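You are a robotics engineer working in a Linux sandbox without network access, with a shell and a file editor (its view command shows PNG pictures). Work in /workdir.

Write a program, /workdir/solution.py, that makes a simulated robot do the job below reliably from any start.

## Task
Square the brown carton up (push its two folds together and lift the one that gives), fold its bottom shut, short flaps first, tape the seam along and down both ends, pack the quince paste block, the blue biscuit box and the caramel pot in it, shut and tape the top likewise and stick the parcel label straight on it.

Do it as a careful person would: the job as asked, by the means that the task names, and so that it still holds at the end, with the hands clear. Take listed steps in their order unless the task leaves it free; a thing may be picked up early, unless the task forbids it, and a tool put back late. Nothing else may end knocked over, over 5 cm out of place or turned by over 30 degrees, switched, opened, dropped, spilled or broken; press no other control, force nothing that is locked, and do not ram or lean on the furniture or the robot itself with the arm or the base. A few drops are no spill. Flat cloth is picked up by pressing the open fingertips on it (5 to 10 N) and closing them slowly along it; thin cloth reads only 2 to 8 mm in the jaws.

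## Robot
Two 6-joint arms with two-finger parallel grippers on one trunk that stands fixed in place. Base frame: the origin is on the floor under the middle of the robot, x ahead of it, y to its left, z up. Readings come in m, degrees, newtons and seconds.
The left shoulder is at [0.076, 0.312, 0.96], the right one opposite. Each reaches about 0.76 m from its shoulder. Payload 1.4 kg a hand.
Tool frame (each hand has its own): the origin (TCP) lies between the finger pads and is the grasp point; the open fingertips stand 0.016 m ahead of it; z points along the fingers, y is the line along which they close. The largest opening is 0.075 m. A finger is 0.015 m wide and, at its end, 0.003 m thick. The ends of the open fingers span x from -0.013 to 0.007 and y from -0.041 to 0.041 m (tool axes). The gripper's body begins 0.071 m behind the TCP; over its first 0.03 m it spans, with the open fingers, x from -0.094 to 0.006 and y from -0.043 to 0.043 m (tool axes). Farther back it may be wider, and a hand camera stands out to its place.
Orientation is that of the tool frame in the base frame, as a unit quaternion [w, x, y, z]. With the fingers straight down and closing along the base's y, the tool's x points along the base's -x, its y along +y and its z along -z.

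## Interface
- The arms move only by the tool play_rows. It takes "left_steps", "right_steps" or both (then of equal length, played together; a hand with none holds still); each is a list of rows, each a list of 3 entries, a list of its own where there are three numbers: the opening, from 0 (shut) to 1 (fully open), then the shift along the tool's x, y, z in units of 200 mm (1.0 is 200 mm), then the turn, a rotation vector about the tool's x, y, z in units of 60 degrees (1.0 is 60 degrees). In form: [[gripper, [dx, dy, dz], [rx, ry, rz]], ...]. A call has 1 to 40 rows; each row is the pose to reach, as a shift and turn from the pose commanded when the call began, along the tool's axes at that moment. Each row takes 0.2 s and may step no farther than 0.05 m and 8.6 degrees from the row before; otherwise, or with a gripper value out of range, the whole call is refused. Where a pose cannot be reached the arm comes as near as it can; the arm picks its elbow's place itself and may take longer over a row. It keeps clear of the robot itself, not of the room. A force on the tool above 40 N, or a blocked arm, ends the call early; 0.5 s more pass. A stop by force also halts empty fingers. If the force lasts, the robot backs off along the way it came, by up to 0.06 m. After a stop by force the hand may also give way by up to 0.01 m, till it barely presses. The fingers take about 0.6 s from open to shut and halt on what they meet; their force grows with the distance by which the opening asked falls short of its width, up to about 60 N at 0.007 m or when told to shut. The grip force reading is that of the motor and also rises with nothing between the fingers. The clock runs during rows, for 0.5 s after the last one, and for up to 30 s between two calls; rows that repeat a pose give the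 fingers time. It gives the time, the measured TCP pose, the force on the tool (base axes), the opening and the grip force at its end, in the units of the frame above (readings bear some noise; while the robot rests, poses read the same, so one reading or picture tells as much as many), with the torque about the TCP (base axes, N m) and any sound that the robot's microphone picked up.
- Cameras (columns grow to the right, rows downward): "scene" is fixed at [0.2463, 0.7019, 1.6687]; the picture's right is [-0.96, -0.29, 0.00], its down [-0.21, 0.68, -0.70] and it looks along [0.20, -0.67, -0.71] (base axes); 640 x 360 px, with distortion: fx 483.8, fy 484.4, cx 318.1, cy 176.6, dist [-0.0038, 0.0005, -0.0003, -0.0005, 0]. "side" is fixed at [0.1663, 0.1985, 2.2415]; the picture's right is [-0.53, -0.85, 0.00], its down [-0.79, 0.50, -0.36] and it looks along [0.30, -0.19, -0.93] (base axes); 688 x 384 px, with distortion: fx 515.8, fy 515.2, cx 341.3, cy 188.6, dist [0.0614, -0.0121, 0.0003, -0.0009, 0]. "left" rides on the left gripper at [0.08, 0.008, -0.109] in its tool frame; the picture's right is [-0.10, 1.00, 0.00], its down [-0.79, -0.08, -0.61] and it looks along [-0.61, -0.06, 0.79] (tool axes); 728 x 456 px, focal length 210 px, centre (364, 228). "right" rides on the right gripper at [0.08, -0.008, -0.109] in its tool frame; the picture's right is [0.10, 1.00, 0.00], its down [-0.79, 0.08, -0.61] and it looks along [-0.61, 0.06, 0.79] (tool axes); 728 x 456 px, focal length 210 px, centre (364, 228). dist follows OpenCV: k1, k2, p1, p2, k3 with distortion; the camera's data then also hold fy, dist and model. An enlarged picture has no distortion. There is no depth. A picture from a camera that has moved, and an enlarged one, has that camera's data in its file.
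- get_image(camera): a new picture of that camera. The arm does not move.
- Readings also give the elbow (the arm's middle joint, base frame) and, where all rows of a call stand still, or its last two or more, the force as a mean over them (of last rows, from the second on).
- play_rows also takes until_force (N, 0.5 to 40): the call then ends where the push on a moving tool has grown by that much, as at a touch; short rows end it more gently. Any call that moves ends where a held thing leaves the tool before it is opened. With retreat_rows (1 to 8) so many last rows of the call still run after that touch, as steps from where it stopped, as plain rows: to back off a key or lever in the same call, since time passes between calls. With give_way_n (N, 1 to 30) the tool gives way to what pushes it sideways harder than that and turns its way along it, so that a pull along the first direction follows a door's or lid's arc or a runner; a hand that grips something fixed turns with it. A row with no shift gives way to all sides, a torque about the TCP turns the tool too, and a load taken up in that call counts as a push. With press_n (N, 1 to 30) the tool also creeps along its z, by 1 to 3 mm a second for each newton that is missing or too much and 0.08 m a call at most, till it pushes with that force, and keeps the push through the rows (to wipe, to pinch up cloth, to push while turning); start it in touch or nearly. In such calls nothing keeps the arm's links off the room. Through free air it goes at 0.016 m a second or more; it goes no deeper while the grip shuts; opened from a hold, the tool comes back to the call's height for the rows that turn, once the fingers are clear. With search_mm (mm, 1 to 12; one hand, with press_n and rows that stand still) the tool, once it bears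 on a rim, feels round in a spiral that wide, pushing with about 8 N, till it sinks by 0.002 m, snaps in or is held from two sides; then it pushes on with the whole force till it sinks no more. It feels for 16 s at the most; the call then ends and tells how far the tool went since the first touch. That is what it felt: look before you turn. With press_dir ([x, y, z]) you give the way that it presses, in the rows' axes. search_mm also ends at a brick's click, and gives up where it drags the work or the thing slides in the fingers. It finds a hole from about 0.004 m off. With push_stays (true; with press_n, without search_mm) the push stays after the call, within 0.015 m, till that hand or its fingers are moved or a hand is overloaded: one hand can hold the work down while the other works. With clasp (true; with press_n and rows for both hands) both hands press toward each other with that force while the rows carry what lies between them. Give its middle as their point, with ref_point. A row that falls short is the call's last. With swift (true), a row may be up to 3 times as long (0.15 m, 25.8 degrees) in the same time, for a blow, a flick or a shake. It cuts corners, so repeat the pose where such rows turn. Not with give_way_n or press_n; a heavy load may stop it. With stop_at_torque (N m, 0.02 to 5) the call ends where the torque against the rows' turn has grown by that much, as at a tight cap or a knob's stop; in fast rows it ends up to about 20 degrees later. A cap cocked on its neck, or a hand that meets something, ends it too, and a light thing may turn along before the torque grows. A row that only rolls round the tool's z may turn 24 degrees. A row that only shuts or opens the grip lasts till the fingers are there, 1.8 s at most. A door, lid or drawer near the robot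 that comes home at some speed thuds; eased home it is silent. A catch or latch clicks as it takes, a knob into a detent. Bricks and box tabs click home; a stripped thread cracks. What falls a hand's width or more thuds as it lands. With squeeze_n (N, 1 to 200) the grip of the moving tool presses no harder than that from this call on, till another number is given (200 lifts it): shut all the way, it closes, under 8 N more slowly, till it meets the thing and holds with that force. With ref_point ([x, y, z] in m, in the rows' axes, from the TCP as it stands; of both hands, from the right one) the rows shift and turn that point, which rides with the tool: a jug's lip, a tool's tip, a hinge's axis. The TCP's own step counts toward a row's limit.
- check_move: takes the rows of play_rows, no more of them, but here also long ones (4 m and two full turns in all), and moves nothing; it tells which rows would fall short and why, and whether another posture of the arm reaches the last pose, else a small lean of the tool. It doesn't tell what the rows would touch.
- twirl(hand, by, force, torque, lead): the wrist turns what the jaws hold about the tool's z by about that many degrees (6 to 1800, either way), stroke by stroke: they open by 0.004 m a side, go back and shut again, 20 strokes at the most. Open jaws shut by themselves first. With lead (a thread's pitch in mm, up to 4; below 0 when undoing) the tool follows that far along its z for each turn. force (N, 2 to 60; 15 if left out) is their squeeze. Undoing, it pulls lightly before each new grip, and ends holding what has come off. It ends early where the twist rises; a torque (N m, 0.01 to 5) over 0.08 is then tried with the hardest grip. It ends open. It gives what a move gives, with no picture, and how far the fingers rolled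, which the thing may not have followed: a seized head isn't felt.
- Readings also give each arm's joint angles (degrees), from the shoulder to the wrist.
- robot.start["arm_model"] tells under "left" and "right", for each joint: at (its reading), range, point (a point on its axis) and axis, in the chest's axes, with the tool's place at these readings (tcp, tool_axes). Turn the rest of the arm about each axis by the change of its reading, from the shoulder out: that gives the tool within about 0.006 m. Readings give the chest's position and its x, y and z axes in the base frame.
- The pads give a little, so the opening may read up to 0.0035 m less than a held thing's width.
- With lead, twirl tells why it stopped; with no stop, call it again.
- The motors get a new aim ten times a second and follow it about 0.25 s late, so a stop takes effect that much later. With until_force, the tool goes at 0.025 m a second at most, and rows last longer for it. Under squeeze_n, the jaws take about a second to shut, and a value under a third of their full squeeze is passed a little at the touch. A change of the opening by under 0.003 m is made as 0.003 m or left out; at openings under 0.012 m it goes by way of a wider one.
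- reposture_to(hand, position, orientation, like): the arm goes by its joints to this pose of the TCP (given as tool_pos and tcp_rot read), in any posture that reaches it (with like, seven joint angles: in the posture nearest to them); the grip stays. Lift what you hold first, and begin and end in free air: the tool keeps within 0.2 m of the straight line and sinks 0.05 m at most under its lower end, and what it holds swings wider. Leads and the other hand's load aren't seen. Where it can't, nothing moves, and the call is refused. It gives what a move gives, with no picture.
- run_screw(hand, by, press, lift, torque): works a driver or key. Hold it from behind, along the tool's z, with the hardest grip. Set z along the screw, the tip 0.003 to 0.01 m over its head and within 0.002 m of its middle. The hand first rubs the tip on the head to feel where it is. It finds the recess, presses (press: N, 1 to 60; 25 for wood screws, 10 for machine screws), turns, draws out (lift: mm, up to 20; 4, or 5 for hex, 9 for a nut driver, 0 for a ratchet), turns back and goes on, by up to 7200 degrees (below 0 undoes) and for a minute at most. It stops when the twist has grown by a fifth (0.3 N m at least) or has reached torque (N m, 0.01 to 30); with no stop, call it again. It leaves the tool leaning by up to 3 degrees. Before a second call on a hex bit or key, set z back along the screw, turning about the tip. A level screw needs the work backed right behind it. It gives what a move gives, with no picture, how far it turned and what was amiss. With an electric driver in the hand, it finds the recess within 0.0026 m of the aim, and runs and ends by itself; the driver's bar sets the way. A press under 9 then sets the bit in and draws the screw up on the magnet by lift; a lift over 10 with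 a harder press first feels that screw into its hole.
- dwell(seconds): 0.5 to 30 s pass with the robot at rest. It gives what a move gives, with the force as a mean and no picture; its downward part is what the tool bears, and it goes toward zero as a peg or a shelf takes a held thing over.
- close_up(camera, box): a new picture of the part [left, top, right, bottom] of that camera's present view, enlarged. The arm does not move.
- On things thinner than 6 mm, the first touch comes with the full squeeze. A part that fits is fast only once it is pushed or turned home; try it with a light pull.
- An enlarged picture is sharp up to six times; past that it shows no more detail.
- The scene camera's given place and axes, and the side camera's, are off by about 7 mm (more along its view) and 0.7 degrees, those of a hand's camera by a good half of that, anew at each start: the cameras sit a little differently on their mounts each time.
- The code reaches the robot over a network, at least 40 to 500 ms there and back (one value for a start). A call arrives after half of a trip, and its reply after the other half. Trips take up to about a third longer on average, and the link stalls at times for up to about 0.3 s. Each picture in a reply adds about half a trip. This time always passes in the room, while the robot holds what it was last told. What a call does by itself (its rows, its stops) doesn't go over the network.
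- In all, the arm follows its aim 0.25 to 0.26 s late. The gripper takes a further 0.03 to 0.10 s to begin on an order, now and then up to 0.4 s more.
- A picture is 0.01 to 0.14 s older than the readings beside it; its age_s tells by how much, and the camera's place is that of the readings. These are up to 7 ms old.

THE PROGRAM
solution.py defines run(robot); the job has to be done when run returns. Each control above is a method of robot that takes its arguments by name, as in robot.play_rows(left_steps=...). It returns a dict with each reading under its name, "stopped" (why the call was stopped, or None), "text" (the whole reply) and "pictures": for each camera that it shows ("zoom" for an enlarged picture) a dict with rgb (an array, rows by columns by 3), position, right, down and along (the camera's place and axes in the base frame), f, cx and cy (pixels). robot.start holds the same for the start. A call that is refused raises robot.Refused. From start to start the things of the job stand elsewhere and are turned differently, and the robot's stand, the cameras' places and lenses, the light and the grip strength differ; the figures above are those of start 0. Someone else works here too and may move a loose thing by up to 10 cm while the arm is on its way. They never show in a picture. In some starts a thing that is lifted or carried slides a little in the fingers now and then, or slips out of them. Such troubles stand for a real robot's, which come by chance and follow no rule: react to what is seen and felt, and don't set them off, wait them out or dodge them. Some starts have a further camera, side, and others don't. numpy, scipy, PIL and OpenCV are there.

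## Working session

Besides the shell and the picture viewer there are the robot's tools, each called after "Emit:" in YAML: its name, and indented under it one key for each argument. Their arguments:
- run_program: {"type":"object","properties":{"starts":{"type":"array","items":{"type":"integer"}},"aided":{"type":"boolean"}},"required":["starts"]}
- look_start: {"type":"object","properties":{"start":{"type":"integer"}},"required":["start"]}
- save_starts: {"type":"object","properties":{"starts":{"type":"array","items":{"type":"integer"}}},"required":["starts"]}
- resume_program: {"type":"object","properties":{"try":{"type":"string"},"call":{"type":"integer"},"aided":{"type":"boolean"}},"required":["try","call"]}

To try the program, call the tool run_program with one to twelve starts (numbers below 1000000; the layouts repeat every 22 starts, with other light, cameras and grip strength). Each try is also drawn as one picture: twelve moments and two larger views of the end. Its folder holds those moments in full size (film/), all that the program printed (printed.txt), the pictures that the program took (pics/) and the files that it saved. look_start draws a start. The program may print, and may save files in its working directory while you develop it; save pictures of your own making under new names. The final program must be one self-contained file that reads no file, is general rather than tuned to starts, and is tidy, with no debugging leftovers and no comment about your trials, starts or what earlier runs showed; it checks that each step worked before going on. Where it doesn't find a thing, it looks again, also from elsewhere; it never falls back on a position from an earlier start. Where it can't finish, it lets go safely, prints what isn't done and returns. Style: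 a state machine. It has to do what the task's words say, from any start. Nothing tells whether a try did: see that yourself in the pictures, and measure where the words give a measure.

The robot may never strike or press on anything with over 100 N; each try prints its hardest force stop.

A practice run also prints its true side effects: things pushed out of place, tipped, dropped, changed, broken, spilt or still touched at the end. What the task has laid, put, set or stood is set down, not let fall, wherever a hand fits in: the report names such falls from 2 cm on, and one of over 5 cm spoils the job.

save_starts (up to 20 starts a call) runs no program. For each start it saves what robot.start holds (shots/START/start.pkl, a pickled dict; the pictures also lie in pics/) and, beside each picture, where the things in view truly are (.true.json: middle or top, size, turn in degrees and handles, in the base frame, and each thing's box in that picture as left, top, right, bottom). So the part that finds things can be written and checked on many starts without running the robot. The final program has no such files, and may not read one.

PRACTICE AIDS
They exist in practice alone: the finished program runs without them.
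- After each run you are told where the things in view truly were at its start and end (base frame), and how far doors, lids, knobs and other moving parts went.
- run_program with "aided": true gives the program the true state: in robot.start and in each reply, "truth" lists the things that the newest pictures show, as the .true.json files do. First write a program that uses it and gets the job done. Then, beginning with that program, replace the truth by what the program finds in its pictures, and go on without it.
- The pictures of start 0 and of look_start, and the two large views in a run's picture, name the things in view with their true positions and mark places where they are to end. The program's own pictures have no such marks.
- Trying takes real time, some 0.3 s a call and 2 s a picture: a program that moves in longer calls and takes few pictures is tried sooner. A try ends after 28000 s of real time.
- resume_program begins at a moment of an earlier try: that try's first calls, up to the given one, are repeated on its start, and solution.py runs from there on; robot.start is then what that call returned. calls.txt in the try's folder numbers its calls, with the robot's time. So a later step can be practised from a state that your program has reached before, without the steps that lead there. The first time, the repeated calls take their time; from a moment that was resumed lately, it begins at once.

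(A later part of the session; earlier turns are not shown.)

Emit:
run_program:
  starts: [214,228,229,230,231,232,233,234,235,236,237,238]
  aided: true

```text
start 214: the program ran to its end; ended at 970 s after 614 calls; force stops 0; side effects: none; picture: runs/161_start214/film.png
truly, at the start (base frame, m): brown carton middle [0.548, -0.193, 0.742], turned -99.0 degrees; quince paste block middle [0.43, 0.005, 0.758], turned -6.0 degrees; brown carton inside top [0.504, -0.186, 0.813], turned -99.0 degrees; blue biscuit box middle [0.61, 0.052, 0.761], turned -167.0 degrees; caramel pot middle [0.384, 0.144, 0.764], turned 163.0 degrees; parcel label middle [0.715, 0.01, 0.815], turned -90.0 degrees; brown carton left bottom flap middle [0.472, -0.146, 0.748], turned to 0.0 degrees (shut 90.0, open 0.0); brown carton front bottom flap middle [0.463, -0.18, 0.742], turned to 0.0 degrees (shut 90.0, open 0.0); brown carton back bottom flap middle [0.442, -0.318, 0.751], turned to 0.0 degrees (shut 90.0, open 0.0); brown carton right bottom flap middle [0.441, -0.353, 0.744], turned to -0.0 degrees (shut 90.0, open 0.0); brown carton left wall middle [0.553, -0.158, 0.748], turned to 2.0 degrees (shut 90.0, open 0.0); brown carton back wall middle [0.527, -0.331, 0.751], turned to 178.0 degrees (shut 90.0, open 0.0); brown carton left top flap middle [0.635, -0.17, 0.748], turned to 0.0 degrees (shut 90.0, open 0.0); brown carton front top flap middle [0.633, -0.205, 0.742], turned to 0.0 degrees (shut 90.0, open 0.0)
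truly, at the end (base frame, m): brown carton middle [0.505, -0.098, 0.792], turned -8.0 degrees; quince paste block middle [0.516, -0.175, 0.806], turned 172.0 degrees; brown carton inside top [0.495, -0.169, 0.748], turned -8.0 degrees; blue biscuit box middle [0.521, -0.176, 0.767], turned -8.0 degrees; caramel pot middle [0.434, -0.162, 0.771], turned -175.0 degrees; parcel label middle [0.502, -0.141, 0.845], turned -98.0 degrees; brown carton left top flap middle [0.425, -0.159, 0.839], turned to 89.9 degrees (shut 90.0, open 0.0); brown carton back top flap middle [0.49, -0.205, 0.843], turned to 90.2 degrees (shut 90.0, open 0.0); brown carton back wall middle [0.485, -0.241, 0.792], turned to 90.2 degrees (shut 90.0, open 0.0); brown carton left wall middle [0.389, -0.154, 0.792], turned to 89.8 degrees (shut 90.0, open 0.0); brown carton front top flap middle [0.5, -0.134, 0.843], turned to 90.2 degrees (shut 90.0, open 0.0); brown carton right top flap middle [0.565, -0.18, 0.839], turned to 89.9 degrees (shut 90.0, open 0.0); brown carton left bottom flap middle [0.425, -0.159, 0.745], turned to 89.7 degrees (shut 90.0, open 0.0); brown carton back bottom flap middle [0.49, -0.205, 0.742], turned to 90.0 degrees (shut 90.0, open 0.0); brown carton right wall middle [0.601, -0.185, 0.792], turned to 89.8 degrees (shut 90.0, open 0.0); brown carton front bottom flap middle [0.5, -0.134, 0.742], turned to 90.0 degrees (shut 90.0, open 0.0)
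truly, parts that move: brown carton left bottom flap turns from 90 (shut) to 0 (open) degrees: 0 at the start, 0 to 117.6 on the way, 89.7 at the end; brown carton front bottom flap turns from 90 (shut) to 0 (open) degrees: 0 at the start, -1.4 to 90.4 on the way, 90 at the end; brown carton back bottom flap turns from 90 (shut) to 0 (open) degrees: 0 at the start, -12.1 to 90.4 on the way, 90 at the end; brown carton right bottom flap turns from 90 (shut) to 0 (open) degrees: -0 at the start, -0 to 117.8 on the way, 89.7 at the end; brown carton left wall turns from 90 (shut) to 0 (open) degrees: 2 at the start, 2 to 135 on the way, 89.8 at the end; brown carton back wall turns from 90 (shut) to 0 (open) degrees: 178 at the start, 45 to 178 on the way, 90.2 at the end; brown carton left top flap turns from 90 (shut) to 0 (open) degrees: 0 at the start, -75.7 to 117.6 on the way, 89.9 at the end; brown carton front top flap turns from 90 (shut) to 0 (open) degrees: 0 at the start, -22.2 to 90.4 on the way, 90.2 at the end
smooth run 20 8

start 228: the program ran to its end; ended at 1290 s after 828 calls; force stops 0; side effects: none; picture: runs/161_start228/film.png
truly, at the start (base frame, m): brown carton middle [0.541, -0.153, 0.742], turned -90.0 degrees; quince paste block middle [0.768, 0.151, 0.758], turned 88.0 degrees; brown carton inside top [0.496, -0.153, 0.813], turned -90.0 degrees; blue biscuit box middle [0.496, 0.056, 0.761], turned -56.0 degrees; caramel pot middle [0.485, 0.167, 0.764], turned -101.0 degrees; parcel label middle [0.756, -0.034, 0.815], turned -100.0 degrees; brown carton left bottom flap middle [0.458, -0.118, 0.748], turned to 0.0 degrees (shut 90.0, open 0.0); brown carton front bottom flap middle [0.454, -0.153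, 0.742], turned to 0.0 degrees (shut 90.0, open 0.0); brown carton back bottom flap middle [0.455, -0.293, 0.751], turned to 0.0 degrees (shut 90.0, open 0.0); brown carton left wall middle [0.541, -0.118, 0.748], turned to 2.0 degrees (shut 90.0, open 0.0); brown carton back wall middle [0.541, -0.293, 0.751], turned to 178.0 degrees (shut 90.0, open 0.0); brown carton left top flap middle [0.623, -0.117, 0.748], turned to 0.0 degrees (shut 90.0, open 0.0); brown carton front top flap middle [0.627, -0.152, 0.742], turned to 0.0 degrees (shut 90.0, open 0.0); brown carton back top flap middle [0.628, -0.292, 0.751], turned to 0.0 degrees (shut 90.0, open 0.0)
truly, at the end (base frame, m): brown carton middle [0.51, -0.151, 0.792], turned -14.0 degrees; quince paste block middle [0.512, -0.225, 0.806], turned -14.0 degrees; parcel label middle [0.503, -0.191, 0.846], turned -103.0 degrees; brown carton left top flap middle [0.424, -0.204, 0.839], turned to 89.9 degrees (shut 90.0, open 0.0); brown carton back top flap middle [0.484, -0.256, 0.843], turned to 90.2 degrees (shut 90.0, open 0.0); brown carton left wall middle [0.389, -0.195, 0.792], turned to 89.9 degrees (shut 90.0, open 0.0); brown carton back wall middle [0.476, -0.291, 0.792], turned to 90.1 degrees (shut 90.0, open 0.0); brown carton front top flap middle [0.501, -0.186, 0.843], turned to 90.2 degrees (shut 90.0, open 0.0); brown carton right top flap middle [0.562, -0.238, 0.839], turned to 89.9 degrees (shut 90.0, open 0.0); brown carton back bottom flap middle [0.484, -0.256, 0.742], turned to 90.0 degrees (shut 90.0, open 0.0); brown carton right wall middle [0.596, -0.247, 0.792], turned to 89.9 degrees (shut 90.0, open 0.0); brown carton front bottom flap middle [0.501, -0.186, 0.742], turned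 to 90.0 degrees (shut 90.0, open 0.0); brown carton right bottom flap middle [0.562, -0.238, 0.745], turned to 89.7 degrees (shut 90.0, open 0.0)
truly, parts that move: brown carton left bottom flap turns from 90 (shut) to 0 (open) degrees: 0 at the start, 0 to 117.9 on the way, 89.7 at the end; brown carton front bottom flap turns from 90 (shut) to 0 (open) degrees: 0 at the start, -1.5 to 90.4 on the way, 90 at the end; brown carton back bottom flap turns from 90 (shut) to 0 (open) degrees: 0 at the start, -11.8 to 90.3 on the way, 90 at the end; brown carton left wall turns from 90 (shut) to 0 (open) degrees: 2 at the start, 2 to 135 on the way, 89.9 at the end; brown carton back wall turns from 90 (shut) to 0 (open) degrees: 178 at the start, 45 to 178 on the way, 90.1 at the end; brown carton left top flap turns from 90 (shut) to 0 (open) degrees: 0 at the start, -75.8 to 116 on the way, 89.9 at the end; brown carton front top flap turns from 90 (shut) to 0 (open) degrees: 0 at the start, -25.5 to 90.4 on the way, 90.2 at the end; brown carton back top flap turns from 90 (shut) to 0 (open) degrees: 0 at the start, -14.9 to 90.4 on the way, 90.2 at the end
!291[stopped in row 15 (right hand): the held thing left the tool] !603[a short flap doesn't go down] 27 8

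start 229: the program ran to its end; ended at 1090 s after 701 calls; force stops 0; side effects: none; picture: runs/161_start229/film.png
truly, at the start (base frame, m): brown carton middle [0.526, -0.291, 0.742], turned -65.0 degrees; quince paste block middle [0.567, -0.072, 0.758], turned 159.0 degrees; brown carton inside top [0.485, -0.31, 0.813], turned -65.0 degrees; blue biscuit box middle [0.532, 0.201, 0.761], turned -177.0 degrees; caramel pot middle [0.506, 0.053, 0.764], turned 170.0 degrees; parcel label middle [0.722, 0.013, 0.815], turned -65.0 degrees; brown carton left bottom flap middle [0.436, -0.294, 0.748], turned to 0.0 degrees (shut 90.0, open 0.0); brown carton front bottom flap middle [0.448, -0.328, 0.742], turned to 0.0 degrees (shut 90.0, open 0.0); brown carton left wall middle [0.511, -0.259, 0.748], turned to 2.0 degrees (shut 90.0, open 0.0); brown carton left top flap middle [0.585, -0.224, 0.748], turned to 0.0 degrees (shut 90.0, open 0.0); brown carton front top flap middle [0.604, -0.254, 0.742], turned to 0.0 degrees (shut 90.0, open 0.0); brown carton back bottom flap middle [0.507, -0.454, 0.751], turned to 0.0 degrees (shut 90.0, open 0.0); brown carton back wall middle [0.585, -0.418, 0.751], turned to 178.0 degrees (shut 90.0, open 0.0); brown carton right bottom flap middle [0.526, -0.484, 0.744], turned to -0.0 degrees (shut 90.0, open 0.0); brown carton right wall middle [0.6, -0.45, 0.744], turned to 2.0 degrees (shut 90.0, open 0.0); brown carton back top flap middle [0.663, -0.381, 0.751], turned to 0.0 degrees (shut 90.0, open 0.0)
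truly, at the end (base frame, m): brown carton middle [0.519, -0.145, 0.792], turned -15.0 degrees; quince paste block middle [0.518, -0.22, 0.806], turned -14.0 degrees; brown carton inside top [0.501, -0.214, 0.748], turned -15.0 degrees; blue biscuit box middle [0.529, -0.224, 0.768], turned -14.0 degrees; caramel pot middle [0.43, -0.197, 0.771], turned 152.0 degrees; parcel label middle [0.512, -0.187, 0.845], turned -104.0 degrees; brown carton left top flap middle [0.432, -0.196, 0.839], turned to 89.9 degrees (shut 90.0, open 0.0); brown carton back top flap middle [0.492, -0.249, 0.843], turned to 90.2 degrees (shut 90.0, open 0.0); brown carton left wall middle [0.398, -0.187, 0.792], turned to 89.9 degrees (shut 90.0, open 0.0); brown carton back wall middle [0.483, -0.284, 0.792], turned to 90.1 degrees (shut 90.0, open 0.0); brown carton front top flap middle [0.51, -0.179, 0.843], turned to 90.2 degrees (shut 90.0, open 0.0); brown carton right top flap middle [0.57, -0.232, 0.839], turned to 89.9 degrees (shut 90.0, open 0.0); brown carton left bottom flap middle [0.432, -0.196, 0.745], turned to 89.7 degrees (shut 90.0, open 0.0); brown carton back bottom flap middle [0.492, -0.249, 0.742], turned to 90.0 degrees (shut 90.0, open 0.0); brown carton right wall middle [0.605, -0.241, 0.792], turned to 89.9 degrees (shut 90.0, open 0.0); brown carton front bottom flap middle [0.51, -0.179, 0.742], turned to 90.0 degrees (shut 90.0, open 0.0)
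truly, parts that move: brown carton left bottom flap turns from 90 (shut) to 0 (open) degrees: 0 at the start, 0 to 117.8 on the way, 89.7 at the end; brown carton front bottom flap turns from 90 (shut) to 0 (open) degrees: 0 at the start, -1.5 to 90.4 on the way, 90 at the end; brown carton left wall turns from 90 (shut) to 0 (open) degrees: 2 at the start, 2 to 135 on the way, 89.9 at the end; brown carton left top flap turns from 90 (shut) to 0 (open) degrees: 0 at the start, -69.7 to 117.6 on the way, 89.9 at the end; brown carton front top flap turns from 90 (shut) to 0 (open) degrees: 0 at the start, -21.3 to 90.4 on the way, 90.2 at the end; brown carton back bottom flap turns from 90 (shut) to 0 (open) degrees: 0 at the start, -11.4 to 90.3 on the way, 90 at the end; brown carton back wall turns from 90 (shut) to 0 (open) degrees: 178 at the start, 45 to 178 on the way, 90.1 at the end; brown carton right bottom flap turns from 90 (shut) to 0 (open) degrees: -0 at the start, -0 to 117.2 on the way, 89.7 at the end
!386[stopped in row 8 (left hand): the held thing left the tool; ] 24 8

start 230: the program ran to its end; ended at 1008 s after 589 calls; force stops 0; side effects: none; picture: runs/161_start230/film.png
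truly, at the start (base frame, m): brown carton middle [0.455, -0.154, 0.742], turned -81.0 degrees; quince paste block middle [0.459, 0.045, 0.758], turned -88.0 degrees; brown carton inside top [0.411, -0.161, 0.813], turned -81.0 degrees; blue biscuit box middle [0.495, 0.232, 0.761], turned -64.0 degrees; caramel pot middle [0.326, 0.126, 0.764], turned -66.0 degrees; parcel label middle [0.642, 0.044, 0.815], turned -95.0 degrees; brown carton left bottom flap middle [0.368, -0.133, 0.748], turned to 0.0 degrees (shut 90.0, open 0.0); brown carton front bottom flap middle [0.37, -0.168, 0.742], turned to 0.0 degrees (shut 90.0, open 0.0); brown carton left wall middle [0.45, -0.119, 0.748], turned to 2.0 degrees (shut 90.0, open 0.0); brown carton back bottom flap middle [0.393, -0.306, 0.751], turned to 0.0 degrees (shut 90.0, open 0.0); brown carton right bottom flap middle [0.403, -0.34, 0.744], turned to -0.0 degrees (shut 90.0, open 0.0); brown carton back wall middle [0.478, -0.292, 0.751], turned to 178.0 degrees (shut 90.0, open 0.0); brown carton left top flap middle [0.531, -0.106, 0.748], turned to 0.0 degrees (shut 90.0, open 0.0); brown carton front top flap middle [0.541, -0.14, 0.742], turned to 0.0 degrees (shut 90.0, open 0.0); brown carton right wall middle [0.484, -0.327, 0.744], turned to 2.0 degrees (shut 90.0, open 0.0); brown carton back top flap middle [0.563, -0.278, 0.751], turned to 0.0 degrees (shut 90.0, open 0.0)
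truly, at the end (base frame, m): brown carton middle [0.507, -0.101, 0.792], turned -9.0 degrees; quince paste block middle [0.52, -0.176, 0.806], turned 172.0 degrees; brown carton inside top [0.496, -0.172, 0.748], turned -9.0 degrees; blue biscuit box middle [0.524, -0.178, 0.768], turned 172.0 degrees; caramel pot middle [0.433, -0.165, 0.771], turned -44.0 degrees; parcel label middle [0.503, -0.143, 0.845], turned -98.0 degrees; brown carton left top flap middle [0.427, -0.161, 0.839], turned to 89.9 degrees (shut 90.0, open 0.0); brown carton back top flap middle [0.493, -0.208, 0.843], turned to 90.2 degrees (shut 90.0, open 0.0); brown carton left wall middle [0.391, -0.156, 0.792], turned to 89.2 degrees (shut 90.0, open 0.0); brown carton back wall middle [0.487, -0.243, 0.792], turned to 90.8 degrees (shut 90.0, open 0.0); brown carton front top flap middle [0.501, -0.136, 0.843], turned to 90.2 degrees (shut 90.0, open 0.0); brown carton right top flap middle [0.567, -0.183, 0.839], turned to 89.9 degrees (shut 90.0, open 0.0); brown carton left bottom flap middle [0.427, -0.161, 0.745], turned to 89.7 degrees (shut 90.0, open 0.0); brown carton back bottom flap middle [0.493, -0.208, 0.742], turned to 90.0 degrees (shut 90.0, open 0.0); red tape gun middle [0.504, -0.502, 0.769], turned -5.0 degrees; brown carton right wall middle [0.603, -0.188, 0.792], turned to 89.2 degrees (shut 90.0, open 0.0)
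truly, parts that move: brown carton left bottom flap turns from 90 (shut) to 0 (open) degrees: 0 at the start, 0 to 117 on the way, 89.7 at the end; brown carton front bottom flap turns from 90 (shut) to 0 (open) degrees: 0 at the start, 0 to 90.4 on the way, 90 at the end; brown carton left wall turns from 90 (shut) to 0 (open) degrees: 2 at the start, 2 to 135 on the way, 89.2 at the end; brown carton back bottom flap turns from 90 (shut) to 0 (open) degrees: 0 at the start, -12.5 to 90.4 on the way, 90 at the end; brown carton right bottom flap turns from 90 (shut) to 0 (open) degrees: -0 at the start, -0 to 117.8 on the way, 89.7 at the end; brown carton back wall turns from 90 (shut) to 0 (open) degrees: 178 at the start, 45 to 178 on the way, 90.8 at the end; brown carton left top flap turns from 90 (shut) to 0 (open) degrees: 0 at the start, -75.8 to 117.7 on the way, 89.9 at the end; brown carton front top flap turns from 90 (shut) to 0 (open) degrees: 0 at the start, -17.4 to 90.4 on the way, 90.2 at the end
smooth run 21 8

start 231: the program ran to its end; ended at 958 s after 601 calls; force stops 0; side effects: none; picture: runs/161_start231/film.png
truly, at the start (base frame, m): brown carton middle [0.486, -0.162, 0.742], turned -90.0 degrees; quince paste block middle [0.439, 0.041, 0.758], turned -58.0 degrees; brown carton inside top [0.441, -0.161, 0.813], turned -90.0 degrees; blue biscuit box middle [0.517, 0.211, 0.761], turned 54.0 degrees; caramel pot middle [0.538, 0.083, 0.764], turned 161.0 degrees; parcel label middle [0.696, 0.039, 0.815], turned -100.0 degrees; brown carton left bottom flap middle [0.404, -0.126, 0.748], turned to 0.0 degrees (shut 90.0, open 0.0); brown carton front bottom flap middle [0.399, -0.161, 0.742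], turned to 0.0 degrees (shut 90.0, open 0.0); brown carton back bottom flap middle [0.399, -0.301, 0.751], turned to 0.0 degrees (shut 90.0, open 0.0); brown carton left wall middle [0.486, -0.127, 0.748], turned to 2.0 degrees (shut 90.0, open 0.0); brown carton back wall middle [0.485, -0.302, 0.751], turned to 178.0 degrees (shut 90.0, open 0.0); brown carton left top flap middle [0.568, -0.127, 0.748], turned to 0.0 degrees (shut 90.0, open 0.0); brown carton front top flap middle [0.572, -0.162, 0.742], turned to 0.0 degrees (shut 90.0, open 0.0); brown carton back top flap middle [0.571, -0.302, 0.751], turned to 0.0 degrees (shut 90.0, open 0.0)
truly, at the end (base frame, m): brown carton middle [0.484, -0.105, 0.792], turned -8.0 degrees; quince paste block middle [0.495, -0.18, 0.806], turned 172.0 degrees; brown carton inside top [0.474, -0.176, 0.748], turned -8.0 degrees; blue biscuit box middle [0.504, -0.181, 0.768], turned 172.0 degrees; caramel pot middle [0.411, -0.172, 0.771], turned 77.0 degrees; parcel label middle [0.479, -0.148, 0.845], turned -97.0 degrees; brown carton left top flap middle [0.404, -0.167, 0.839], turned to 89.9 degrees (shut 90.0, open 0.0); brown carton back top flap middle [0.47, -0.212, 0.843], turned to 90.2 degrees (shut 90.0, open 0.0); brown carton back wall middle [0.465, -0.248, 0.792], turned to 90.5 degrees (shut 90.0, open 0.0); brown carton left wall middle [0.368, -0.162, 0.792], turned to 89.5 degrees (shut 90.0, open 0.0); brown carton front top flap middle [0.479, -0.141, 0.843], turned to 90.3 degrees (shut 90.0, open 0.0); brown carton right top flap middle [0.545, -0.186, 0.839], turned to 89.9 degrees (shut 90.0, open 0.0); brown carton left bottom flap middle [0.404, -0.167, 0.745], turned to 89.7 degrees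 (shut 90.0, open 0.0); brown carton back bottom flap middle [0.47, -0.212, 0.742], turned to 90.0 degrees (shut 90.0, open 0.0); brown carton right wall middle [0.58, -0.191, 0.792], turned to 89.5 degrees (shut 90.0, open 0.0); brown carton front bottom flap middle [0.479, -0.141, 0.742], turned to 90.0 degrees (shut 90.0, open 0.0)
truly, parts that move: brown carton left bottom flap turns from 90 (shut) to 0 (open) degrees: 0 at the start, 0 to 117.5 on the way, 89.7 at the end; brown carton front bottom flap turns from 90 (shut) to 0 (open) degrees: 0 at the start, -1.6 to 90.4 on the way, 90 at the end; brown carton back bottom flap turns from 90 (shut) to 0 (open) degrees: 0 at the start, -12.1 to 90.4 on the way, 90 at the end; brown carton left wall turns from 90 (shut) to 0 (open) degrees: 2 at the start, 2 to 135 on the way, 89.5 at the end; brown carton back wall turns from 90 (shut) to 0 (open) degrees: 178 at the start, 45 to 178 on the way, 90.5 at the end; brown carton left top flap turns from 90 (shut) to 0 (open) degrees: 0 at the start, -69.1 to 117.8 on the way, 89.9 at the end; brown carton front top flap turns from 90 (shut) to 0 (open) degrees: 0 at the start, -20.8 to 90.4 on the way, 90.3 at the end; brown carton back top flap turns from 90 (shut) to 0 (open) degrees: 0 at the start, -15.1 to 90.4 on the way, 90.2 at the end
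smooth run 20 8

start 232: the program ran to its end; ended at 1018 s after 582 calls; force stops 0; side effects: none; picture: runs/161_start232/film.png
truly, at the start (base frame, m): brown carton middle [0.411, -0.28, 0.742], turned -92.0 degrees; quince paste block middle [0.375, -0.099, 0.758], turned 145.0 degrees; brown carton inside top [0.367, -0.279, 0.813], turned -92.0 degrees; blue biscuit box middle [0.512, -0.082, 0.761], turned -44.0 degrees; caramel pot middle [0.483, 0.109, 0.764], turned -102.0 degrees; parcel label middle [0.651, -0.144, 0.815], turned -88.0 degrees; brown carton left bottom flap middle [0.33, -0.242, 0.748], turned to 0.0 degrees (shut 90.0, open 0.0); brown carton front bottom flap middle [0.325, -0.277, 0.742], turned to 0.0 degrees (shut 90.0, open 0.0); brown carton left wall middle [0.413, -0.245, 0.748], turned to 2.0 degrees (shut 90.0, open 0.0); brown carton back bottom flap middle [0.32, -0.417, 0.751], turned to 0.0 degrees (shut 90.0, open 0.0); brown carton back wall middle [0.406, -0.42, 0.751], turned to 178.0 degrees (shut 90.0, open 0.0); brown carton right bottom flap middle [0.322, -0.452, 0.744], turned to -0.0 degrees (shut 90.0, open 0.0); brown carton left top flap middle [0.495, -0.248, 0.748], turned to 0.0 degrees (shut 90.0, open 0.0); brown carton front top flap middle [0.498, -0.284, 0.742], turned to 0.0 degrees (shut 90.0, open 0.0); brown carton right wall middle [0.405, -0.455, 0.744], turned to 2.0 degrees (shut 90.0, open 0.0); brown carton back top flap middle [0.492, -0.423, 0.751], turned to 0.0 degrees (shut 90.0, open 0.0)
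truly, at the end (base frame, m): brown carton middle [0.504, -0.187, 0.792], turned -19.0 degrees; quince paste block middle [0.51, -0.267, 0.807], turned -19.0 degrees; brown carton inside top [0.48, -0.255, 0.748], turned -19.0 degrees; blue biscuit box middle [0.507, -0.265, 0.768], turned 161.0 degrees; caramel pot middle [0.41, -0.236, 0.771], turned 178.0 degrees; parcel label middle [0.491, -0.229, 0.845], turned -108.0 degrees; brown carton left top flap middle [0.413, -0.232, 0.839], turned to 89.9 degrees (shut 90.0, open 0.0); brown carton back top flap middle [0.469, -0.289, 0.843], turned to 90.2 degrees (shut 90.0, open 0.0); brown carton front top flap middle [0.492, -0.221, 0.843], turned to 90.2 degrees (shut 90.0, open 0.0); brown carton left wall middle [0.38, -0.22, 0.792], turned to 89.7 degrees (shut 90.0, open 0.0); brown carton back wall middle [0.457, -0.323, 0.792], turned to 90.3 degrees (shut 90.0, open 0.0); brown carton right top flap middle [0.548, -0.279, 0.839], turned to 89.9 degrees (shut 90.0, open 0.0); brown carton left bottom flap middle [0.413, -0.232, 0.745], turned to 89.7 degrees (shut 90.0, open 0.0); brown carton back bottom flap middle [0.469, -0.289, 0.742], turned to 90.0 degrees (shut 90.0, open 0.0); brown carton right wall middle [0.582, -0.29, 0.792], turned to 89.7 degrees (shut 90.0, open 0.0); brown carton front bottom flap middle [0.492, -0.221, 0.742], turned to 90.0 degrees (shut 90.0, open 0.0)
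truly, parts that move: brown carton left bottom flap turns from 90 (shut) to 0 (open) degrees: 0 at the start, 0 to 118.2 on the way, 89.7 at the end; brown carton front bottom flap turns from 90 (shut) to 0 (open) degrees: 0 at the start, -1.4 to 90.4 on the way, 90 at the end; brown carton left wall turns from 90 (shut) to 0 (open) degrees: 2 at the start, 2 to 135 on the way, 89.7 at the end; brown carton back bottom flap turns from 90 (shut) to 0 (open) degrees: 0 at the start, -12.4 to 90.4 on the way, 90 at the end; brown carton back wall turns from 90 (shut) to 0 (open) degrees: 178 at the start, 45 to 178 on the way, 90.3 at the end; brown carton right bottom flap turns from 90 (shut) to 0 (open) degrees: -0 at the start, -0 to 117.4 on the way, 89.7 at the end; brown carton left top flap turns from 90 (shut) to 0 (open) degrees: 0 at the start, -73.8 to 117.6 on the way, 89.9 at the end; brown carton front top flap turns from 90 (shut) to 0 (open) degrees: 0 at the start, -18.9 to 90.4 on the way, 90.2 at the end
smooth run 20 8

start 233: the program ran to its end; ended at 879 s after 570 calls; force stops 0; side effects: none; picture: runs/161_start233/film.png
truly, at the start (base frame, m): brown carton middle [0.475, -0.08, 0.742], turned -90.0 degrees; quince paste block middle [0.361, 0.182, 0.758], turned -178.0 degrees; brown carton inside top [0.43, -0.08, 0.813], turned -90.0 degrees; blue biscuit box middle [0.61, 0.275, 0.761], turned -114.0 degrees; caramel pot middle [0.45, 0.358, 0.764], turned 125.0 degrees; parcel label middle [0.665, 0.11, 0.815], turned -90.0 degrees; brown carton left bottom flap middle [0.393, -0.045, 0.748], turned to 0.0 degrees (shut 90.0, open 0.0); brown carton front bottom flap middle [0.389, -0.08, 0.742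], turned to 0.0 degrees (shut 90.0, open 0.0); brown carton back bottom flap middle [0.389, -0.22, 0.751], turned to 0.0 degrees (shut 90.0, open 0.0); brown carton left wall middle [0.475, -0.045, 0.748], turned to 2.0 degrees (shut 90.0, open 0.0); brown carton right bottom flap middle [0.393, -0.255, 0.744], turned to -0.0 degrees (shut 90.0, open 0.0); brown carton back wall middle [0.475, -0.22, 0.751], turned to 178.0 degrees (shut 90.0, open 0.0); brown carton left top flap middle [0.557, -0.045, 0.748], turned to 0.0 degrees (shut 90.0, open 0.0); brown carton right wall middle [0.475, -0.255, 0.744], turned to 2.0 degrees (shut 90.0, open 0.0); brown carton front top flap middle [0.561, -0.08, 0.742], turned to 0.0 degrees (shut 90.0, open 0.0); label feeder middle [0.691, 0.11, 0.777], turned -90.0 degrees
truly, at the end (base frame, m): brown carton middle [0.496, -0.108, 0.792], turned -9.0 degrees; quince paste block middle [0.508, -0.184, 0.806], turned -9.0 degrees; brown carton inside top [0.484, -0.179, 0.748], turned -9.0 degrees; blue biscuit box middle [0.512, -0.187, 0.768], turned 171.0 degrees; caramel pot middle [0.423, -0.171, 0.771], turned 11.0 degrees; parcel label middle [0.49, -0.152, 0.845], turned -99.0 degrees; brown carton left top flap middle [0.415, -0.167, 0.839], turned to 89.9 degrees (shut 90.0, open 0.0); brown carton back top flap middle [0.479, -0.215, 0.843], turned to 90.2 degrees (shut 90.0, open 0.0); brown carton back wall middle [0.474, -0.25, 0.792], turned to 90.5 degrees (shut 90.0, open 0.0); brown carton left wall middle [0.379, -0.162, 0.792], turned to 89.5 degrees (shut 90.0, open 0.0); brown carton front top flap middle [0.49, -0.143, 0.843], turned to 90.3 degrees (shut 90.0, open 0.0); brown carton right top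 flap middle [0.555, -0.191, 0.839], turned to 89.9 degrees (shut 90.0, open 0.0); brown carton left bottom flap middle [0.415, -0.167, 0.745], turned to 89.7 degrees (shut 90.0, open 0.0); brown carton back bottom flap middle [0.479, -0.215, 0.742], turned to 90.0 degrees (shut 90.0, open 0.0); red tape gun middle [0.509, -0.471, 0.769], turned 8.0 degrees; brown carton right wall middle [0.59, -0.196, 0.792], turned to 89.5 degrees (shut 90.0, open 0.0)
truly, parts that move: brown carton left bottom flap turns from 90 (shut) to 0 (open) degrees: 0 at the start, 0 to 117.7 on the way, 89.7 at the end; brown carton front bottom flap turns from 90 (shut) to 0 (open) degrees: 0 at the start, -2 to 90.4 on the way, 90 at the end; brown carton back bottom flap turns from 90 (shut) to 0 (open) degrees: 0 at the start, -11.8 to 90.4 on the way, 90 at the end; brown carton left wall turns from 90 (shut) to 0 (open) degrees: 2 at the start, 2 to 135 on the way, 89.5 at the end; brown carton right bottom flap turns from 90 (shut) to 0 (open) degrees: -0 at the start, -0 to 117 on the way, 89.7 at the end; brown carton back wall turns from 90 (shut) to 0 (open) degrees: 178 at the start, 45 to 178 on the way, 90.5 at the end; brown carton left top flap turns from 90 (shut) to 0 (open) degrees: 0 at the start, -73 to 117.9 on the way, 89.9 at the end; brown carton right wall turns from 90 (shut) to 0 (open) degrees: 2 at the start, 2 to 135 on the way, 89.5 at the end
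smooth run 20 8

start 234: the program ran to its end; ended at 1133 s after 800 calls; force stops 1, the hardest at 40 N; side effects: none; picture: runs/161_start234/film.png
truly, at the start (base frame, m): brown carton middle [0.475, -0.18, 0.742], turned -90.0 degrees; quince paste block middle [0.586, 0.156, 0.758], turned 172.0 degrees; brown carton inside top [0.43, -0.18, 0.813], turned -90.0 degrees; blue biscuit box middle [0.396, 0.177, 0.761], turned 178.0 degrees; caramel pot middle [0.63, -0.091, 0.764], turned -176.0 degrees; parcel label middle [0.665, 0.01, 0.815], turned -90.0 degrees; brown carton front bottom flap middle [0.389, -0.18, 0.742], turned to 0.0 degrees (shut 90.0, open 0.0); brown carton left bottom flap middle [0.393, -0.145, 0.748], turned to 0.0 degrees (shut 90.0, open 0.0); brown carton back bottom flap middle [0.389, -0.32, 0.751], turned to 0.0 degrees (shut 90.0, open 0.0); brown carton left wall middle [0.475, -0.145, 0.748], turned to 2.0 degrees (shut 90.0, open 0.0); brown carton back wall middle [0.475, -0.32, 0.751], turned to 178.0 degrees (shut 90.0, open 0.0); brown carton left top flap middle [0.557, -0.145, 0.748], turned to 0.0 degrees (shut 90.0, open 0.0); brown carton front top flap middle [0.561, -0.18, 0.742], turned to 0.0 degrees (shut 90.0, open 0.0); brown carton back top flap middle [0.561, -0.32, 0.751], turned to 0.0 degrees (shut 90.0, open 0.0); label feeder middle [0.691, 0.01, 0.777], turned -90.0 degrees; red tape gun middle [0.514, -0.566, 0.769], turned 10.0 degrees
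truly, at the end (base frame, m): brown carton middle [0.502, -0.099, 0.792], turned -9.0 degrees; quince paste block middle [0.511, -0.177, 0.806], turned -9.0 degrees; brown carton inside top [0.491, -0.17, 0.748], turned -9.0 degrees; blue biscuit box middle [0.516, -0.179, 0.767], turned -9.0 degrees; caramel pot middle [0.424, -0.165, 0.771], turned 115.0 degrees; parcel label middle [0.494, -0.14, 0.845], turned -98.0 degrees; brown carton left top flap middle [0.42, -0.159, 0.839], turned to 89.9 degrees (shut 90.0, open 0.0); brown carton back top flap middle [0.485, -0.206, 0.843], turned to 90.2 degrees (shut 90.0, open 0.0); brown carton back wall middle [0.479, -0.241, 0.792], turned to 90.2 degrees (shut 90.0, open 0.0); brown carton left wall middle [0.385, -0.153, 0.792], turned to 89.8 degrees (shut 90.0, open 0.0); brown carton front top flap middle [0.496, -0.134, 0.843], turned to 90.2 degrees (shut 90.0, open 0.0); brown carton right top flap middle [0.561, -0.181, 0.839], turned to 89.9 degrees (shut 90.0, open 0.0); brown carton left bottom flap middle [0.42, -0.159, 0.745], turned to 89.7 degrees (shut 90.0, open 0.0); brown carton back bottom flap middle [0.485, -0.206, 0.742], turned to 90.0 degrees (shut 90.0, open 0.0); brown carton right wall middle [0.596, -0.187, 0.792], turned to 89.8 degrees (shut 90.0, open 0.0); brown carton front bottom flap middle [0.496, -0.134, 0.742], turned to 90.0 degrees (shut 90.0, open 0.0)
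truly, parts that move: brown carton front bottom flap turns from 90 (shut) to 0 (open) degrees: 0 at the start, -1.3 to 90.4 on the way, 90 at the end; brown carton left bottom flap turns from 90 (shut) to 0 (open) degrees: 0 at the start, 0 to 117 on the way, 89.7 at the end; brown carton back bottom flap turns from 90 (shut) to 0 (open) degrees: 0 at the start, -12.3 to 90.4 on the way, 90 at the end; brown carton left wall turns from 90 (shut) to 0 (open) degrees: 2 at the start, 2 to 135 on the way, 89.8 at the end; brown carton back wall turns from 90 (shut) to 0 (open) degrees: 178 at the start, 45 to 178 on the way, 90.2 at the end; brown carton left top flap turns from 90 (shut) to 0 (open) degrees: 0 at the start, -69 to 117.5 on the way, 89.9 at the end; brown carton front top flap turns from 90 (shut) to 0 (open) degrees: 0 at the start, -21.9 to 90.4 on the way, 90.2 at the end; brown carton back top flap turns from 90 (shut) to 0 (open) degrees: 0 at the start, -14.3 to 90.4 on the way, 90.2 at the end
!144[stopped in row 8 (left hand): the force on the tool passed i] !403[stopped in row 15 (left hand): the held thing left the tool;] !516[stopped in row 9 (left hand): the held thing left the tool; ] !543[stopped in row 7 (left hand): the held thing left the tool; ] !572[stopped in row 8 (left hand): the held thing left the tool; ] 37 8

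start 235: the program ran to its end; ended at 907 s after 575 calls; force stops 0; side effects: none; picture: runs/161_start235/film.png
truly, at the start (base frame, m): brown carton middle [0.504, -0.199, 0.742], turned -91.0 degrees; quince paste block middle [0.656, 0.097, 0.758], turned -137.0 degrees; brown carton inside top [0.459, -0.198, 0.813], turned -91.0 degrees; blue biscuit box middle [0.498, 0.011, 0.761], turned -131.0 degrees; caramel pot middle [0.545, 0.233, 0.764], turned -57.0 degrees; parcel label middle [0.708, -0.081, 0.815], turned -90.0 degrees; brown carton front bottom flap middle [0.417, -0.197, 0.742], turned to 0.0 degrees (shut 90.0, open 0.0); brown carton left bottom flap middle [0.422, -0.162, 0.748], turned to 0.0 degrees (shut 90.0, open 0.0); brown carton back bottom flap middle [0.414, -0.337, 0.751], turned to 0.0 degrees (shut 90.0, open 0.0); brown carton left wall middle [0.504, -0.164, 0.748], turned to 2.0 degrees (shut 90.0, open 0.0); brown carton back wall middle [0.501, -0.339, 0.751], turned to 178.0 degrees (shut 90.0, open 0.0); brown carton left top flap middle [0.587, -0.166, 0.748], turned to 0.0 degrees (shut 90.0, open 0.0); brown carton front top flap middle [0.59, -0.201, 0.742], turned to 0.0 degrees (shut 90.0, open 0.0); brown carton back top flap middle [0.587, -0.341, 0.751], turned to 0.0 degrees (shut 90.0, open 0.0)
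truly, at the end (base frame, m): brown carton middle [0.501, -0.109, 0.792], turned -10.0 degrees; quince paste block middle [0.506, -0.184, 0.806], turned -9.0 degrees; brown carton inside top [0.489, -0.18, 0.748], turned -10.0 degrees; blue biscuit box middle [0.511, -0.189, 0.767], turned 171.0 degrees; caramel pot middle [0.418, -0.171, 0.771], turned -156.0 degrees; parcel label middle [0.493, -0.154, 0.845], turned -99.0 degrees; brown carton left top flap middle [0.419, -0.168, 0.839], turned to 89.9 degrees (shut 90.0, open 0.0); brown carton back top flap middle [0.483, -0.215, 0.843], turned to 90.2 degrees (shut 90.0, open 0.0); brown carton back wall middle [0.477, -0.251, 0.792], turned to 90.2 degrees (shut 90.0, open 0.0); brown carton left wall middle [0.383, -0.162, 0.792], turned to 89.8 degrees (shut 90.0, open 0.0); brown carton front top flap middle [0.495, -0.144, 0.843], turned to 90.2 degrees (shut 90.0, open 0.0); brown carton right top flap middle [0.559, -0.192, 0.839], turned to 89.9 degrees (shut 90.0, open 0.0); brown carton left bottom flap middle [0.419, -0.168, 0.745], turned to 89.7 degrees (shut 90.0, open 0.0); brown carton back bottom flap middle [0.483, -0.215, 0.742], turned to 90.0 degrees (shut 90.0, open 0.0); brown carton right wall middle [0.594, -0.198, 0.792], turned to 89.8 degrees (shut 90.0, open 0.0); brown carton front bottom flap middle [0.495, -0.144, 0.742], turned to 90.0 degrees (shut 90.0, open 0.0)
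truly, parts that move: brown carton front bottom flap turns from 90 (shut) to 0 (open) degrees: 0 at the start, -1.4 to 90.4 on the way, 90 at the end; brown carton left bottom flap turns from 90 (shut) to 0 (open) degrees: 0 at the start, 0 to 117.6 on the way, 89.7 at the end; brown carton back bottom flap turns from 90 (shut) to 0 (open) degrees: 0 at the start, -12.7 to 90.4 on the way, 90 at the end; brown carton left wall turns from 90 (shut) to 0 (open) degrees: 2 at the start, 2 to 135 on the way, 89.8 at the end; brown carton back wall turns from 90 (shut) to 0 (open) degrees: 178 at the start, 45 to 178 on the way, 90.2 at the end; brown carton left top flap turns from 90 (shut) to 0 (open) degrees: 0 at the start, -77.4 to 117.7 on the way, 89.9 at the end; brown carton front top flap turns from 90 (shut) to 0 (open) degrees: 0 at the start, -20.4 to 90.4 on the way, 90.2 at the end; brown carton back top flap turns from 90 (shut) to 0 (open) degrees: 0 at the start, -15.9 to 90.4 on the way, 90.2 at the end
smooth run 20 8

start 236: the program ran to its end; ended at 916 s after 602 calls; force stops 0; side effects: none; picture: runs/161_start236/film.png
truly, at the start (base frame, m): brown carton middle [0.548, -0.193, 0.742], turned -99.0 degrees; quince paste block middle [0.43, 0.005, 0.758], turned -6.0 degrees; brown carton inside top [0.504, -0.186, 0.813], turned -99.0 degrees; blue biscuit box middle [0.61, 0.052, 0.761], turned -167.0 degrees; caramel pot middle [0.384, 0.144, 0.764], turned 163.0 degrees; parcel label middle [0.715, 0.01, 0.815], turned -90.0 degrees; brown carton front bottom flap middle [0.463, -0.18, 0.742], turned to 0.0 degrees (shut 90.0, open 0.0); brown carton left bottom flap middle [0.472, -0.146, 0.748],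 turned to 0.0 degrees (shut 90.0, open 0.0); brown carton back bottom flap middle [0.442, -0.318, 0.751], turned to 0.0 degrees (shut 90.0, open 0.0); brown carton right bottom flap middle [0.441, -0.353, 0.744], turned to -0.0 degrees (shut 90.0, open 0.0); brown carton left wall middle [0.553, -0.158, 0.748], turned to 2.0 degrees (shut 90.0, open 0.0); brown carton back wall middle [0.527, -0.331, 0.751], turned to 178.0 degrees (shut 90.0, open 0.0); brown carton left top flap middle [0.635, -0.17, 0.748], turned to 0.0 degrees (shut 90.0, open 0.0); brown carton front top flap middle [0.633, -0.205, 0.742], turned to 0.0 degrees (shut 90.0, open 0.0); brown carton back top flap middle [0.613, -0.344, 0.751], turned to 0.0 degrees (shut 90.0, open 0.0)
truly, at the end (base frame, m): brown carton middle [0.508, -0.102, 0.792], turned -9.0 degrees; quince paste block middle [0.518, -0.178, 0.806], turned 171.0 degrees; brown carton inside top [0.496, -0.173, 0.748], turned -9.0 degrees; blue biscuit box middle [0.524, -0.18, 0.768], turned -9.0 degrees; caramel pot middle [0.435, -0.165, 0.771], turned -176.0 degrees; parcel label middle [0.502, -0.146, 0.846], turned -99.0 degrees; brown carton left top flap middle [0.426, -0.161, 0.839], turned to 89.9 degrees (shut 90.0, open 0.0); brown carton back top flap middle [0.491, -0.208, 0.843], turned to 90.2 degrees (shut 90.0, open 0.0); brown carton back wall middle [0.485, -0.244, 0.792], turned to 90.2 degrees (shut 90.0, open 0.0); brown carton left wall middle [0.391, -0.155, 0.792], turned to 89.8 degrees (shut 90.0, open 0.0); brown carton front top flap middle [0.502, -0.137, 0.843], turned to 90.2 degrees (shut 90.0, open 0.0); brown carton right top flap middle [0.567, -0.184, 0.839], turned to 89.9 degrees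 (shut 90.0, open 0.0); brown carton left bottom flap middle [0.426, -0.161, 0.745], turned to 89.7 degrees (shut 90.0, open 0.0); brown carton back bottom flap middle [0.491, -0.208, 0.742], turned to 90.0 degrees (shut 90.0, open 0.0); brown carton right wall middle [0.602, -0.19, 0.792], turned to 89.8 degrees (shut 90.0, open 0.0); brown carton front bottom flap middle [0.502, -0.137, 0.742], turned to 90.0 degrees (shut 90.0, open 0.0)
truly, parts that move: brown carton front bottom flap turns from 90 (shut) to 0 (open) degrees: 0 at the start, -1.4 to 90.4 on the way, 90 at the end; brown carton left bottom flap turns from 90 (shut) to 0 (open) degrees: 0 at the start, 0 to 117.9 on the way, 89.7 at the end; brown carton back bottom flap turns from 90 (shut) to 0 (open) degrees: 0 at the start, -12.5 to 90.3 on the way, 90 at the end; brown carton right bottom flap turns from 90 (shut) to 0 (open) degrees: -0 at the start, -0 to 117.6 on the way, 89.7 at the end; brown carton left wall turns from 90 (shut) to 0 (open) degrees: 2 at the start, 2 to 135 on the way, 89.8 at the end; brown carton back wall turns from 90 (shut) to 0 (open) degrees: 178 at the start, 45 to 178 on the way, 90.2 at the end; brown carton left top flap turns from 90 (shut) to 0 (open) degrees: 0 at the start, -79 to 117.8 on the way, 89.9 at the end; brown carton front top flap turns from 90 (shut) to 0 (open) degrees: 0 at the start, -20 to 90.4 on the way, 90.2 at the end
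smooth run 20 8

start 237: the program ran to its end; ended at 1083 s after 613 calls; force stops 0; side effects: none; picture: runs/161_start237/film.png
truly, at the start (base frame, m): brown carton middle [0.452, -0.148, 0.742], turned -76.0 degrees; quince paste block middle [0.464, 0.109, 0.758], turned -156.0 degrees; brown carton inside top [0.409, -0.16, 0.813], turned -76.0 degrees; blue biscuit box middle [0.675, 0.213, 0.761], turned -93.0 degrees; caramel pot middle [0.479, 0.22, 0.764], turned 71.0 degrees; parcel label middle [0.67, 0.068, 0.815], turned -93.0 degrees; brown carton left bottom flap middle [0.364, -0.135, 0.748], turned to 0.0 degrees (shut 90.0, open 0.0); brown carton front bottom flap middle [0.369, -0.17, 0.742], turned to 0.0 degrees (shut 90.0, open 0.0); brown carton left wall middle [0.444, -0.114, 0.748], turned to 2.0 degrees (shut 90.0, open 0.0); brown carton back bottom flap middle [0.403, -0.305, 0.751], turned to 0.0 degrees (shut 90.0, open 0.0); brown carton back wall middle [0.487, -0.284, 0.751], turned to 178.0 degrees (shut 90.0, open 0.0); brown carton left top flap middle [0.523, -0.094, 0.748], turned to 0.0 degrees (shut 90.0, open 0.0); brown carton front top flap middle [0.536, -0.127, 0.742], turned to 0.0 degrees (shut 90.0, open 0.0); brown carton back top flap middle [0.571, -0.263, 0.751], turned to 0.0 degrees (shut 90.0, open 0.0)
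truly, at the end (base frame, m): brown carton middle [0.495, -0.098, 0.792], turned -8.0 degrees; quince paste block middle [0.504, -0.172, 0.806], turned -8.0 degrees; brown carton inside top [0.485, -0.169, 0.748], turned -8.0 degrees; blue biscuit box middle [0.511, -0.173, 0.767], turned -8.0 degrees; caramel pot middle [0.42, -0.163, 0.771], turned 77.0 degrees; parcel label middle [0.488, -0.142, 0.845], turned -98.0 degrees; brown carton left top flap middle [0.415, -0.159, 0.839], turned to 89.9 degrees (shut 90.0, open 0.0); brown carton back top flap middle [0.48, -0.205, 0.843], turned to 90.2 degrees (shut 90.0, open 0.0); brown carton back wall middle [0.475, -0.241, 0.792], turned to 90.2 degrees (shut 90.0, open 0.0); brown carton left wall middle [0.38, -0.154, 0.792], turned to 89.8 degrees (shut 90.0, open 0.0); brown carton front top flap middle [0.49, -0.134, 0.843], turned to 90.2 degrees (shut 90.0, open 0.0); brown carton right top flap middle [0.556, -0.18, 0.839], turned to 89.9 degrees (shut 90.0, open 0.0); brown carton left bottom flap middle [0.415, -0.159, 0.745], turned to 89.7 degrees (shut 90.0, open 0.0); brown carton back bottom flap middle [0.48, -0.205, 0.742], turned to 90.0 degrees (shut 90.0, open 0.0); brown carton right wall middle [0.591, -0.185, 0.792], turned to 89.8 degrees (shut 90.0, open 0.0); brown carton front bottom flap middle [0.49, -0.134, 0.742], turned to 90.0 degrees (shut 90.0, open 0.0)
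truly, parts that move: brown carton left bottom flap turns from 90 (shut) to 0 (open) degrees: 0 at the start, 0 to 117.3 on the way, 89.7 at the end; brown carton front bottom flap turns from 90 (shut) to 0 (open) degrees: 0 at the start, -2.2 to 90.4 on the way, 90 at the end; brown carton left wall turns from 90 (shut) to 0 (open) degrees: 2 at the start, 2 to 135 on the way, 89.8 at the end; brown carton back bottom flap turns from 90 (shut) to 0 (open) degrees: 0 at the start, -12.5 to 90.4 on the way, 90 at the end; brown carton back wall turns from 90 (shut) to 0 (open) degrees: 178 at the start, 45 to 178 on the way, 90.2 at the end; brown carton left top flap turns from 90 (shut) to 0 (open) degrees: 0 at the start, -77.7 to 117.8 on the way, 89.9 at the end; brown carton front top flap turns from 90 (shut) to 0 (open) degrees: 0 at the start, -21.4 to 90.4 on the way, 90.2 at the end; brown carton back top flap turns from 90 (shut) to 0 (open) degrees: 0 at the start, -14.8 to 90.4 on the way, 90.2 at the end
smooth run 20 8

start 238: the program ran to its end; ended at 989 s after 599 calls; force stops 0; side effects: none; picture: runs/161_start238/film.png
truly, at the start (base frame, m): brown carton middle [0.5, -0.276, 0.742], turned -76.0 degrees; quince paste block middle [0.38, -0.029, 0.758], turned 18.0 degrees; brown carton inside top [0.457, -0.287, 0.813], turned -76.0 degrees; blue biscuit box middle [0.501, -0.059, 0.761], turned -91.0 degrees; caramel pot middle [0.558, 0.065, 0.764], turned -84.0 degrees; parcel label middle [0.665, -0.085, 0.815], turned -72.0 degrees; brown carton left bottom flap middle [0.411, -0.263, 0.748], turned to 0.0 degrees (shut 90.0, open 0.0); brown carton front bottom flap middle [0.416, -0.298, 0.742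], turned to 0.0 degrees (shut 90.0, open 0.0); brown carton left wall middle [0.491, -0.242, 0.748], turned to 2.0 degrees (shut 90.0, open 0.0); brown carton back bottom flap middle [0.451, -0.433, 0.751], turned to 0.0 degrees (shut 90.0, open 0.0); brown carton right bottom flap middle [0.463, -0.466, 0.744], turned to -0.0 degrees (shut 90.0, open 0.0); brown carton back wall middle [0.534, -0.412, 0.751], turned to 178.0 degrees (shut 90.0, open 0.0); brown carton left top flap middle [0.571, -0.222, 0.748], turned to 0.0 degrees (shut 90.0, open 0.0); brown carton front top flap middle [0.583, -0.255, 0.742], turned to 0.0 degrees (shut 90.0, open 0.0); brown carton right wall middle [0.543, -0.446, 0.744], turned to 2.0 degrees (shut 90.0, open 0.0); brown carton back top flap middle [0.618, -0.39, 0.751], turned to 0.0 degrees (shut 90.0, open 0.0)
truly, at the end (base frame, m): brown carton middle [0.497, -0.138, 0.792], turned -13.0 degrees; quince paste block middle [0.495, -0.213, 0.806], turned 167.0 degrees; brown carton inside top [0.481, -0.208, 0.748], turned -13.0 degrees; blue biscuit box middle [0.507, -0.214, 0.767], turned 167.0 degrees; caramel pot middle [0.414, -0.2, 0.771], turned 178.0 degrees; parcel label middle [0.49, -0.183, 0.845], turned -103.0 degrees; brown carton left top flap middle [0.413, -0.192, 0.839], turned to 89.9 degrees (shut 90.0, open 0.0); brown carton back top flap middle [0.475, -0.244, 0.843], turned to 90.2 degrees (shut 90.0, open 0.0); brown carton back wall middle [0.467, -0.279, 0.792], turned to 90.7 degrees (shut 90.0, open 0.0); brown carton left wall middle [0.378, -0.185, 0.792], turned to 89.3 degrees (shut 90.0, open 0.0); brown carton front top flap middle [0.489, -0.173, 0.843], turned to 90.2 degrees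 (shut 90.0, open 0.0); brown carton right top flap middle [0.551, -0.224, 0.839], turned to 89.9 degrees (shut 90.0, open 0.0); brown carton left bottom flap middle [0.413, -0.192, 0.745], turned to 89.7 degrees (shut 90.0, open 0.0); brown carton back bottom flap middle [0.475, -0.244, 0.742], turned to 90.0 degrees (shut 90.0, open 0.0); brown carton right wall middle [0.586, -0.232, 0.792], turned to 89.3 degrees (shut 90.0, open 0.0); brown carton front bottom flap middle [0.489, -0.173, 0.742], turned to 90.0 degrees (shut 90.0, open 0.0)
truly, parts that move: brown carton left bottom flap turns from 90 (shut) to 0 (open) degrees: 0 at the start, 0 to 117 on the way, 89.7 at the end; brown carton front bottom flap turns from 90 (shut) to 0 (open) degrees: 0 at the start, -0.5 to 90.4 on the way, 90 at the end; brown carton left wall turns from 90 (shut) to 0 (open) degrees: 2 at the start, 2 to 135 on the way, 89.3 at the end; brown carton back bottom flap turns from 90 (shut) to 0 (open) degrees: 0 at the start, -13.3 to 90.4 on the way, 90 at the end; brown carton right bottom flap turns from 90 (shut) to 0 (open) degrees: -0 at the start, -0 to 117.6 on the way, 89.7 at the end; brown carton back wall turns from 90 (shut) to 0 (open) degrees: 178 at the start, 45 to 178 on the way, 90.7 at the end; brown carton left top flap turns from 90 (shut) to 0 (open) degrees: 0 at the start, -75.3 to 117.9 on the way, 89.9 at the end; brown carton front top flap turns from 90 (shut) to 0 (open) degrees: 0 at the start, -19.3 to 90.4 on the way, 90.2 at the end
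smooth run 21 8
```

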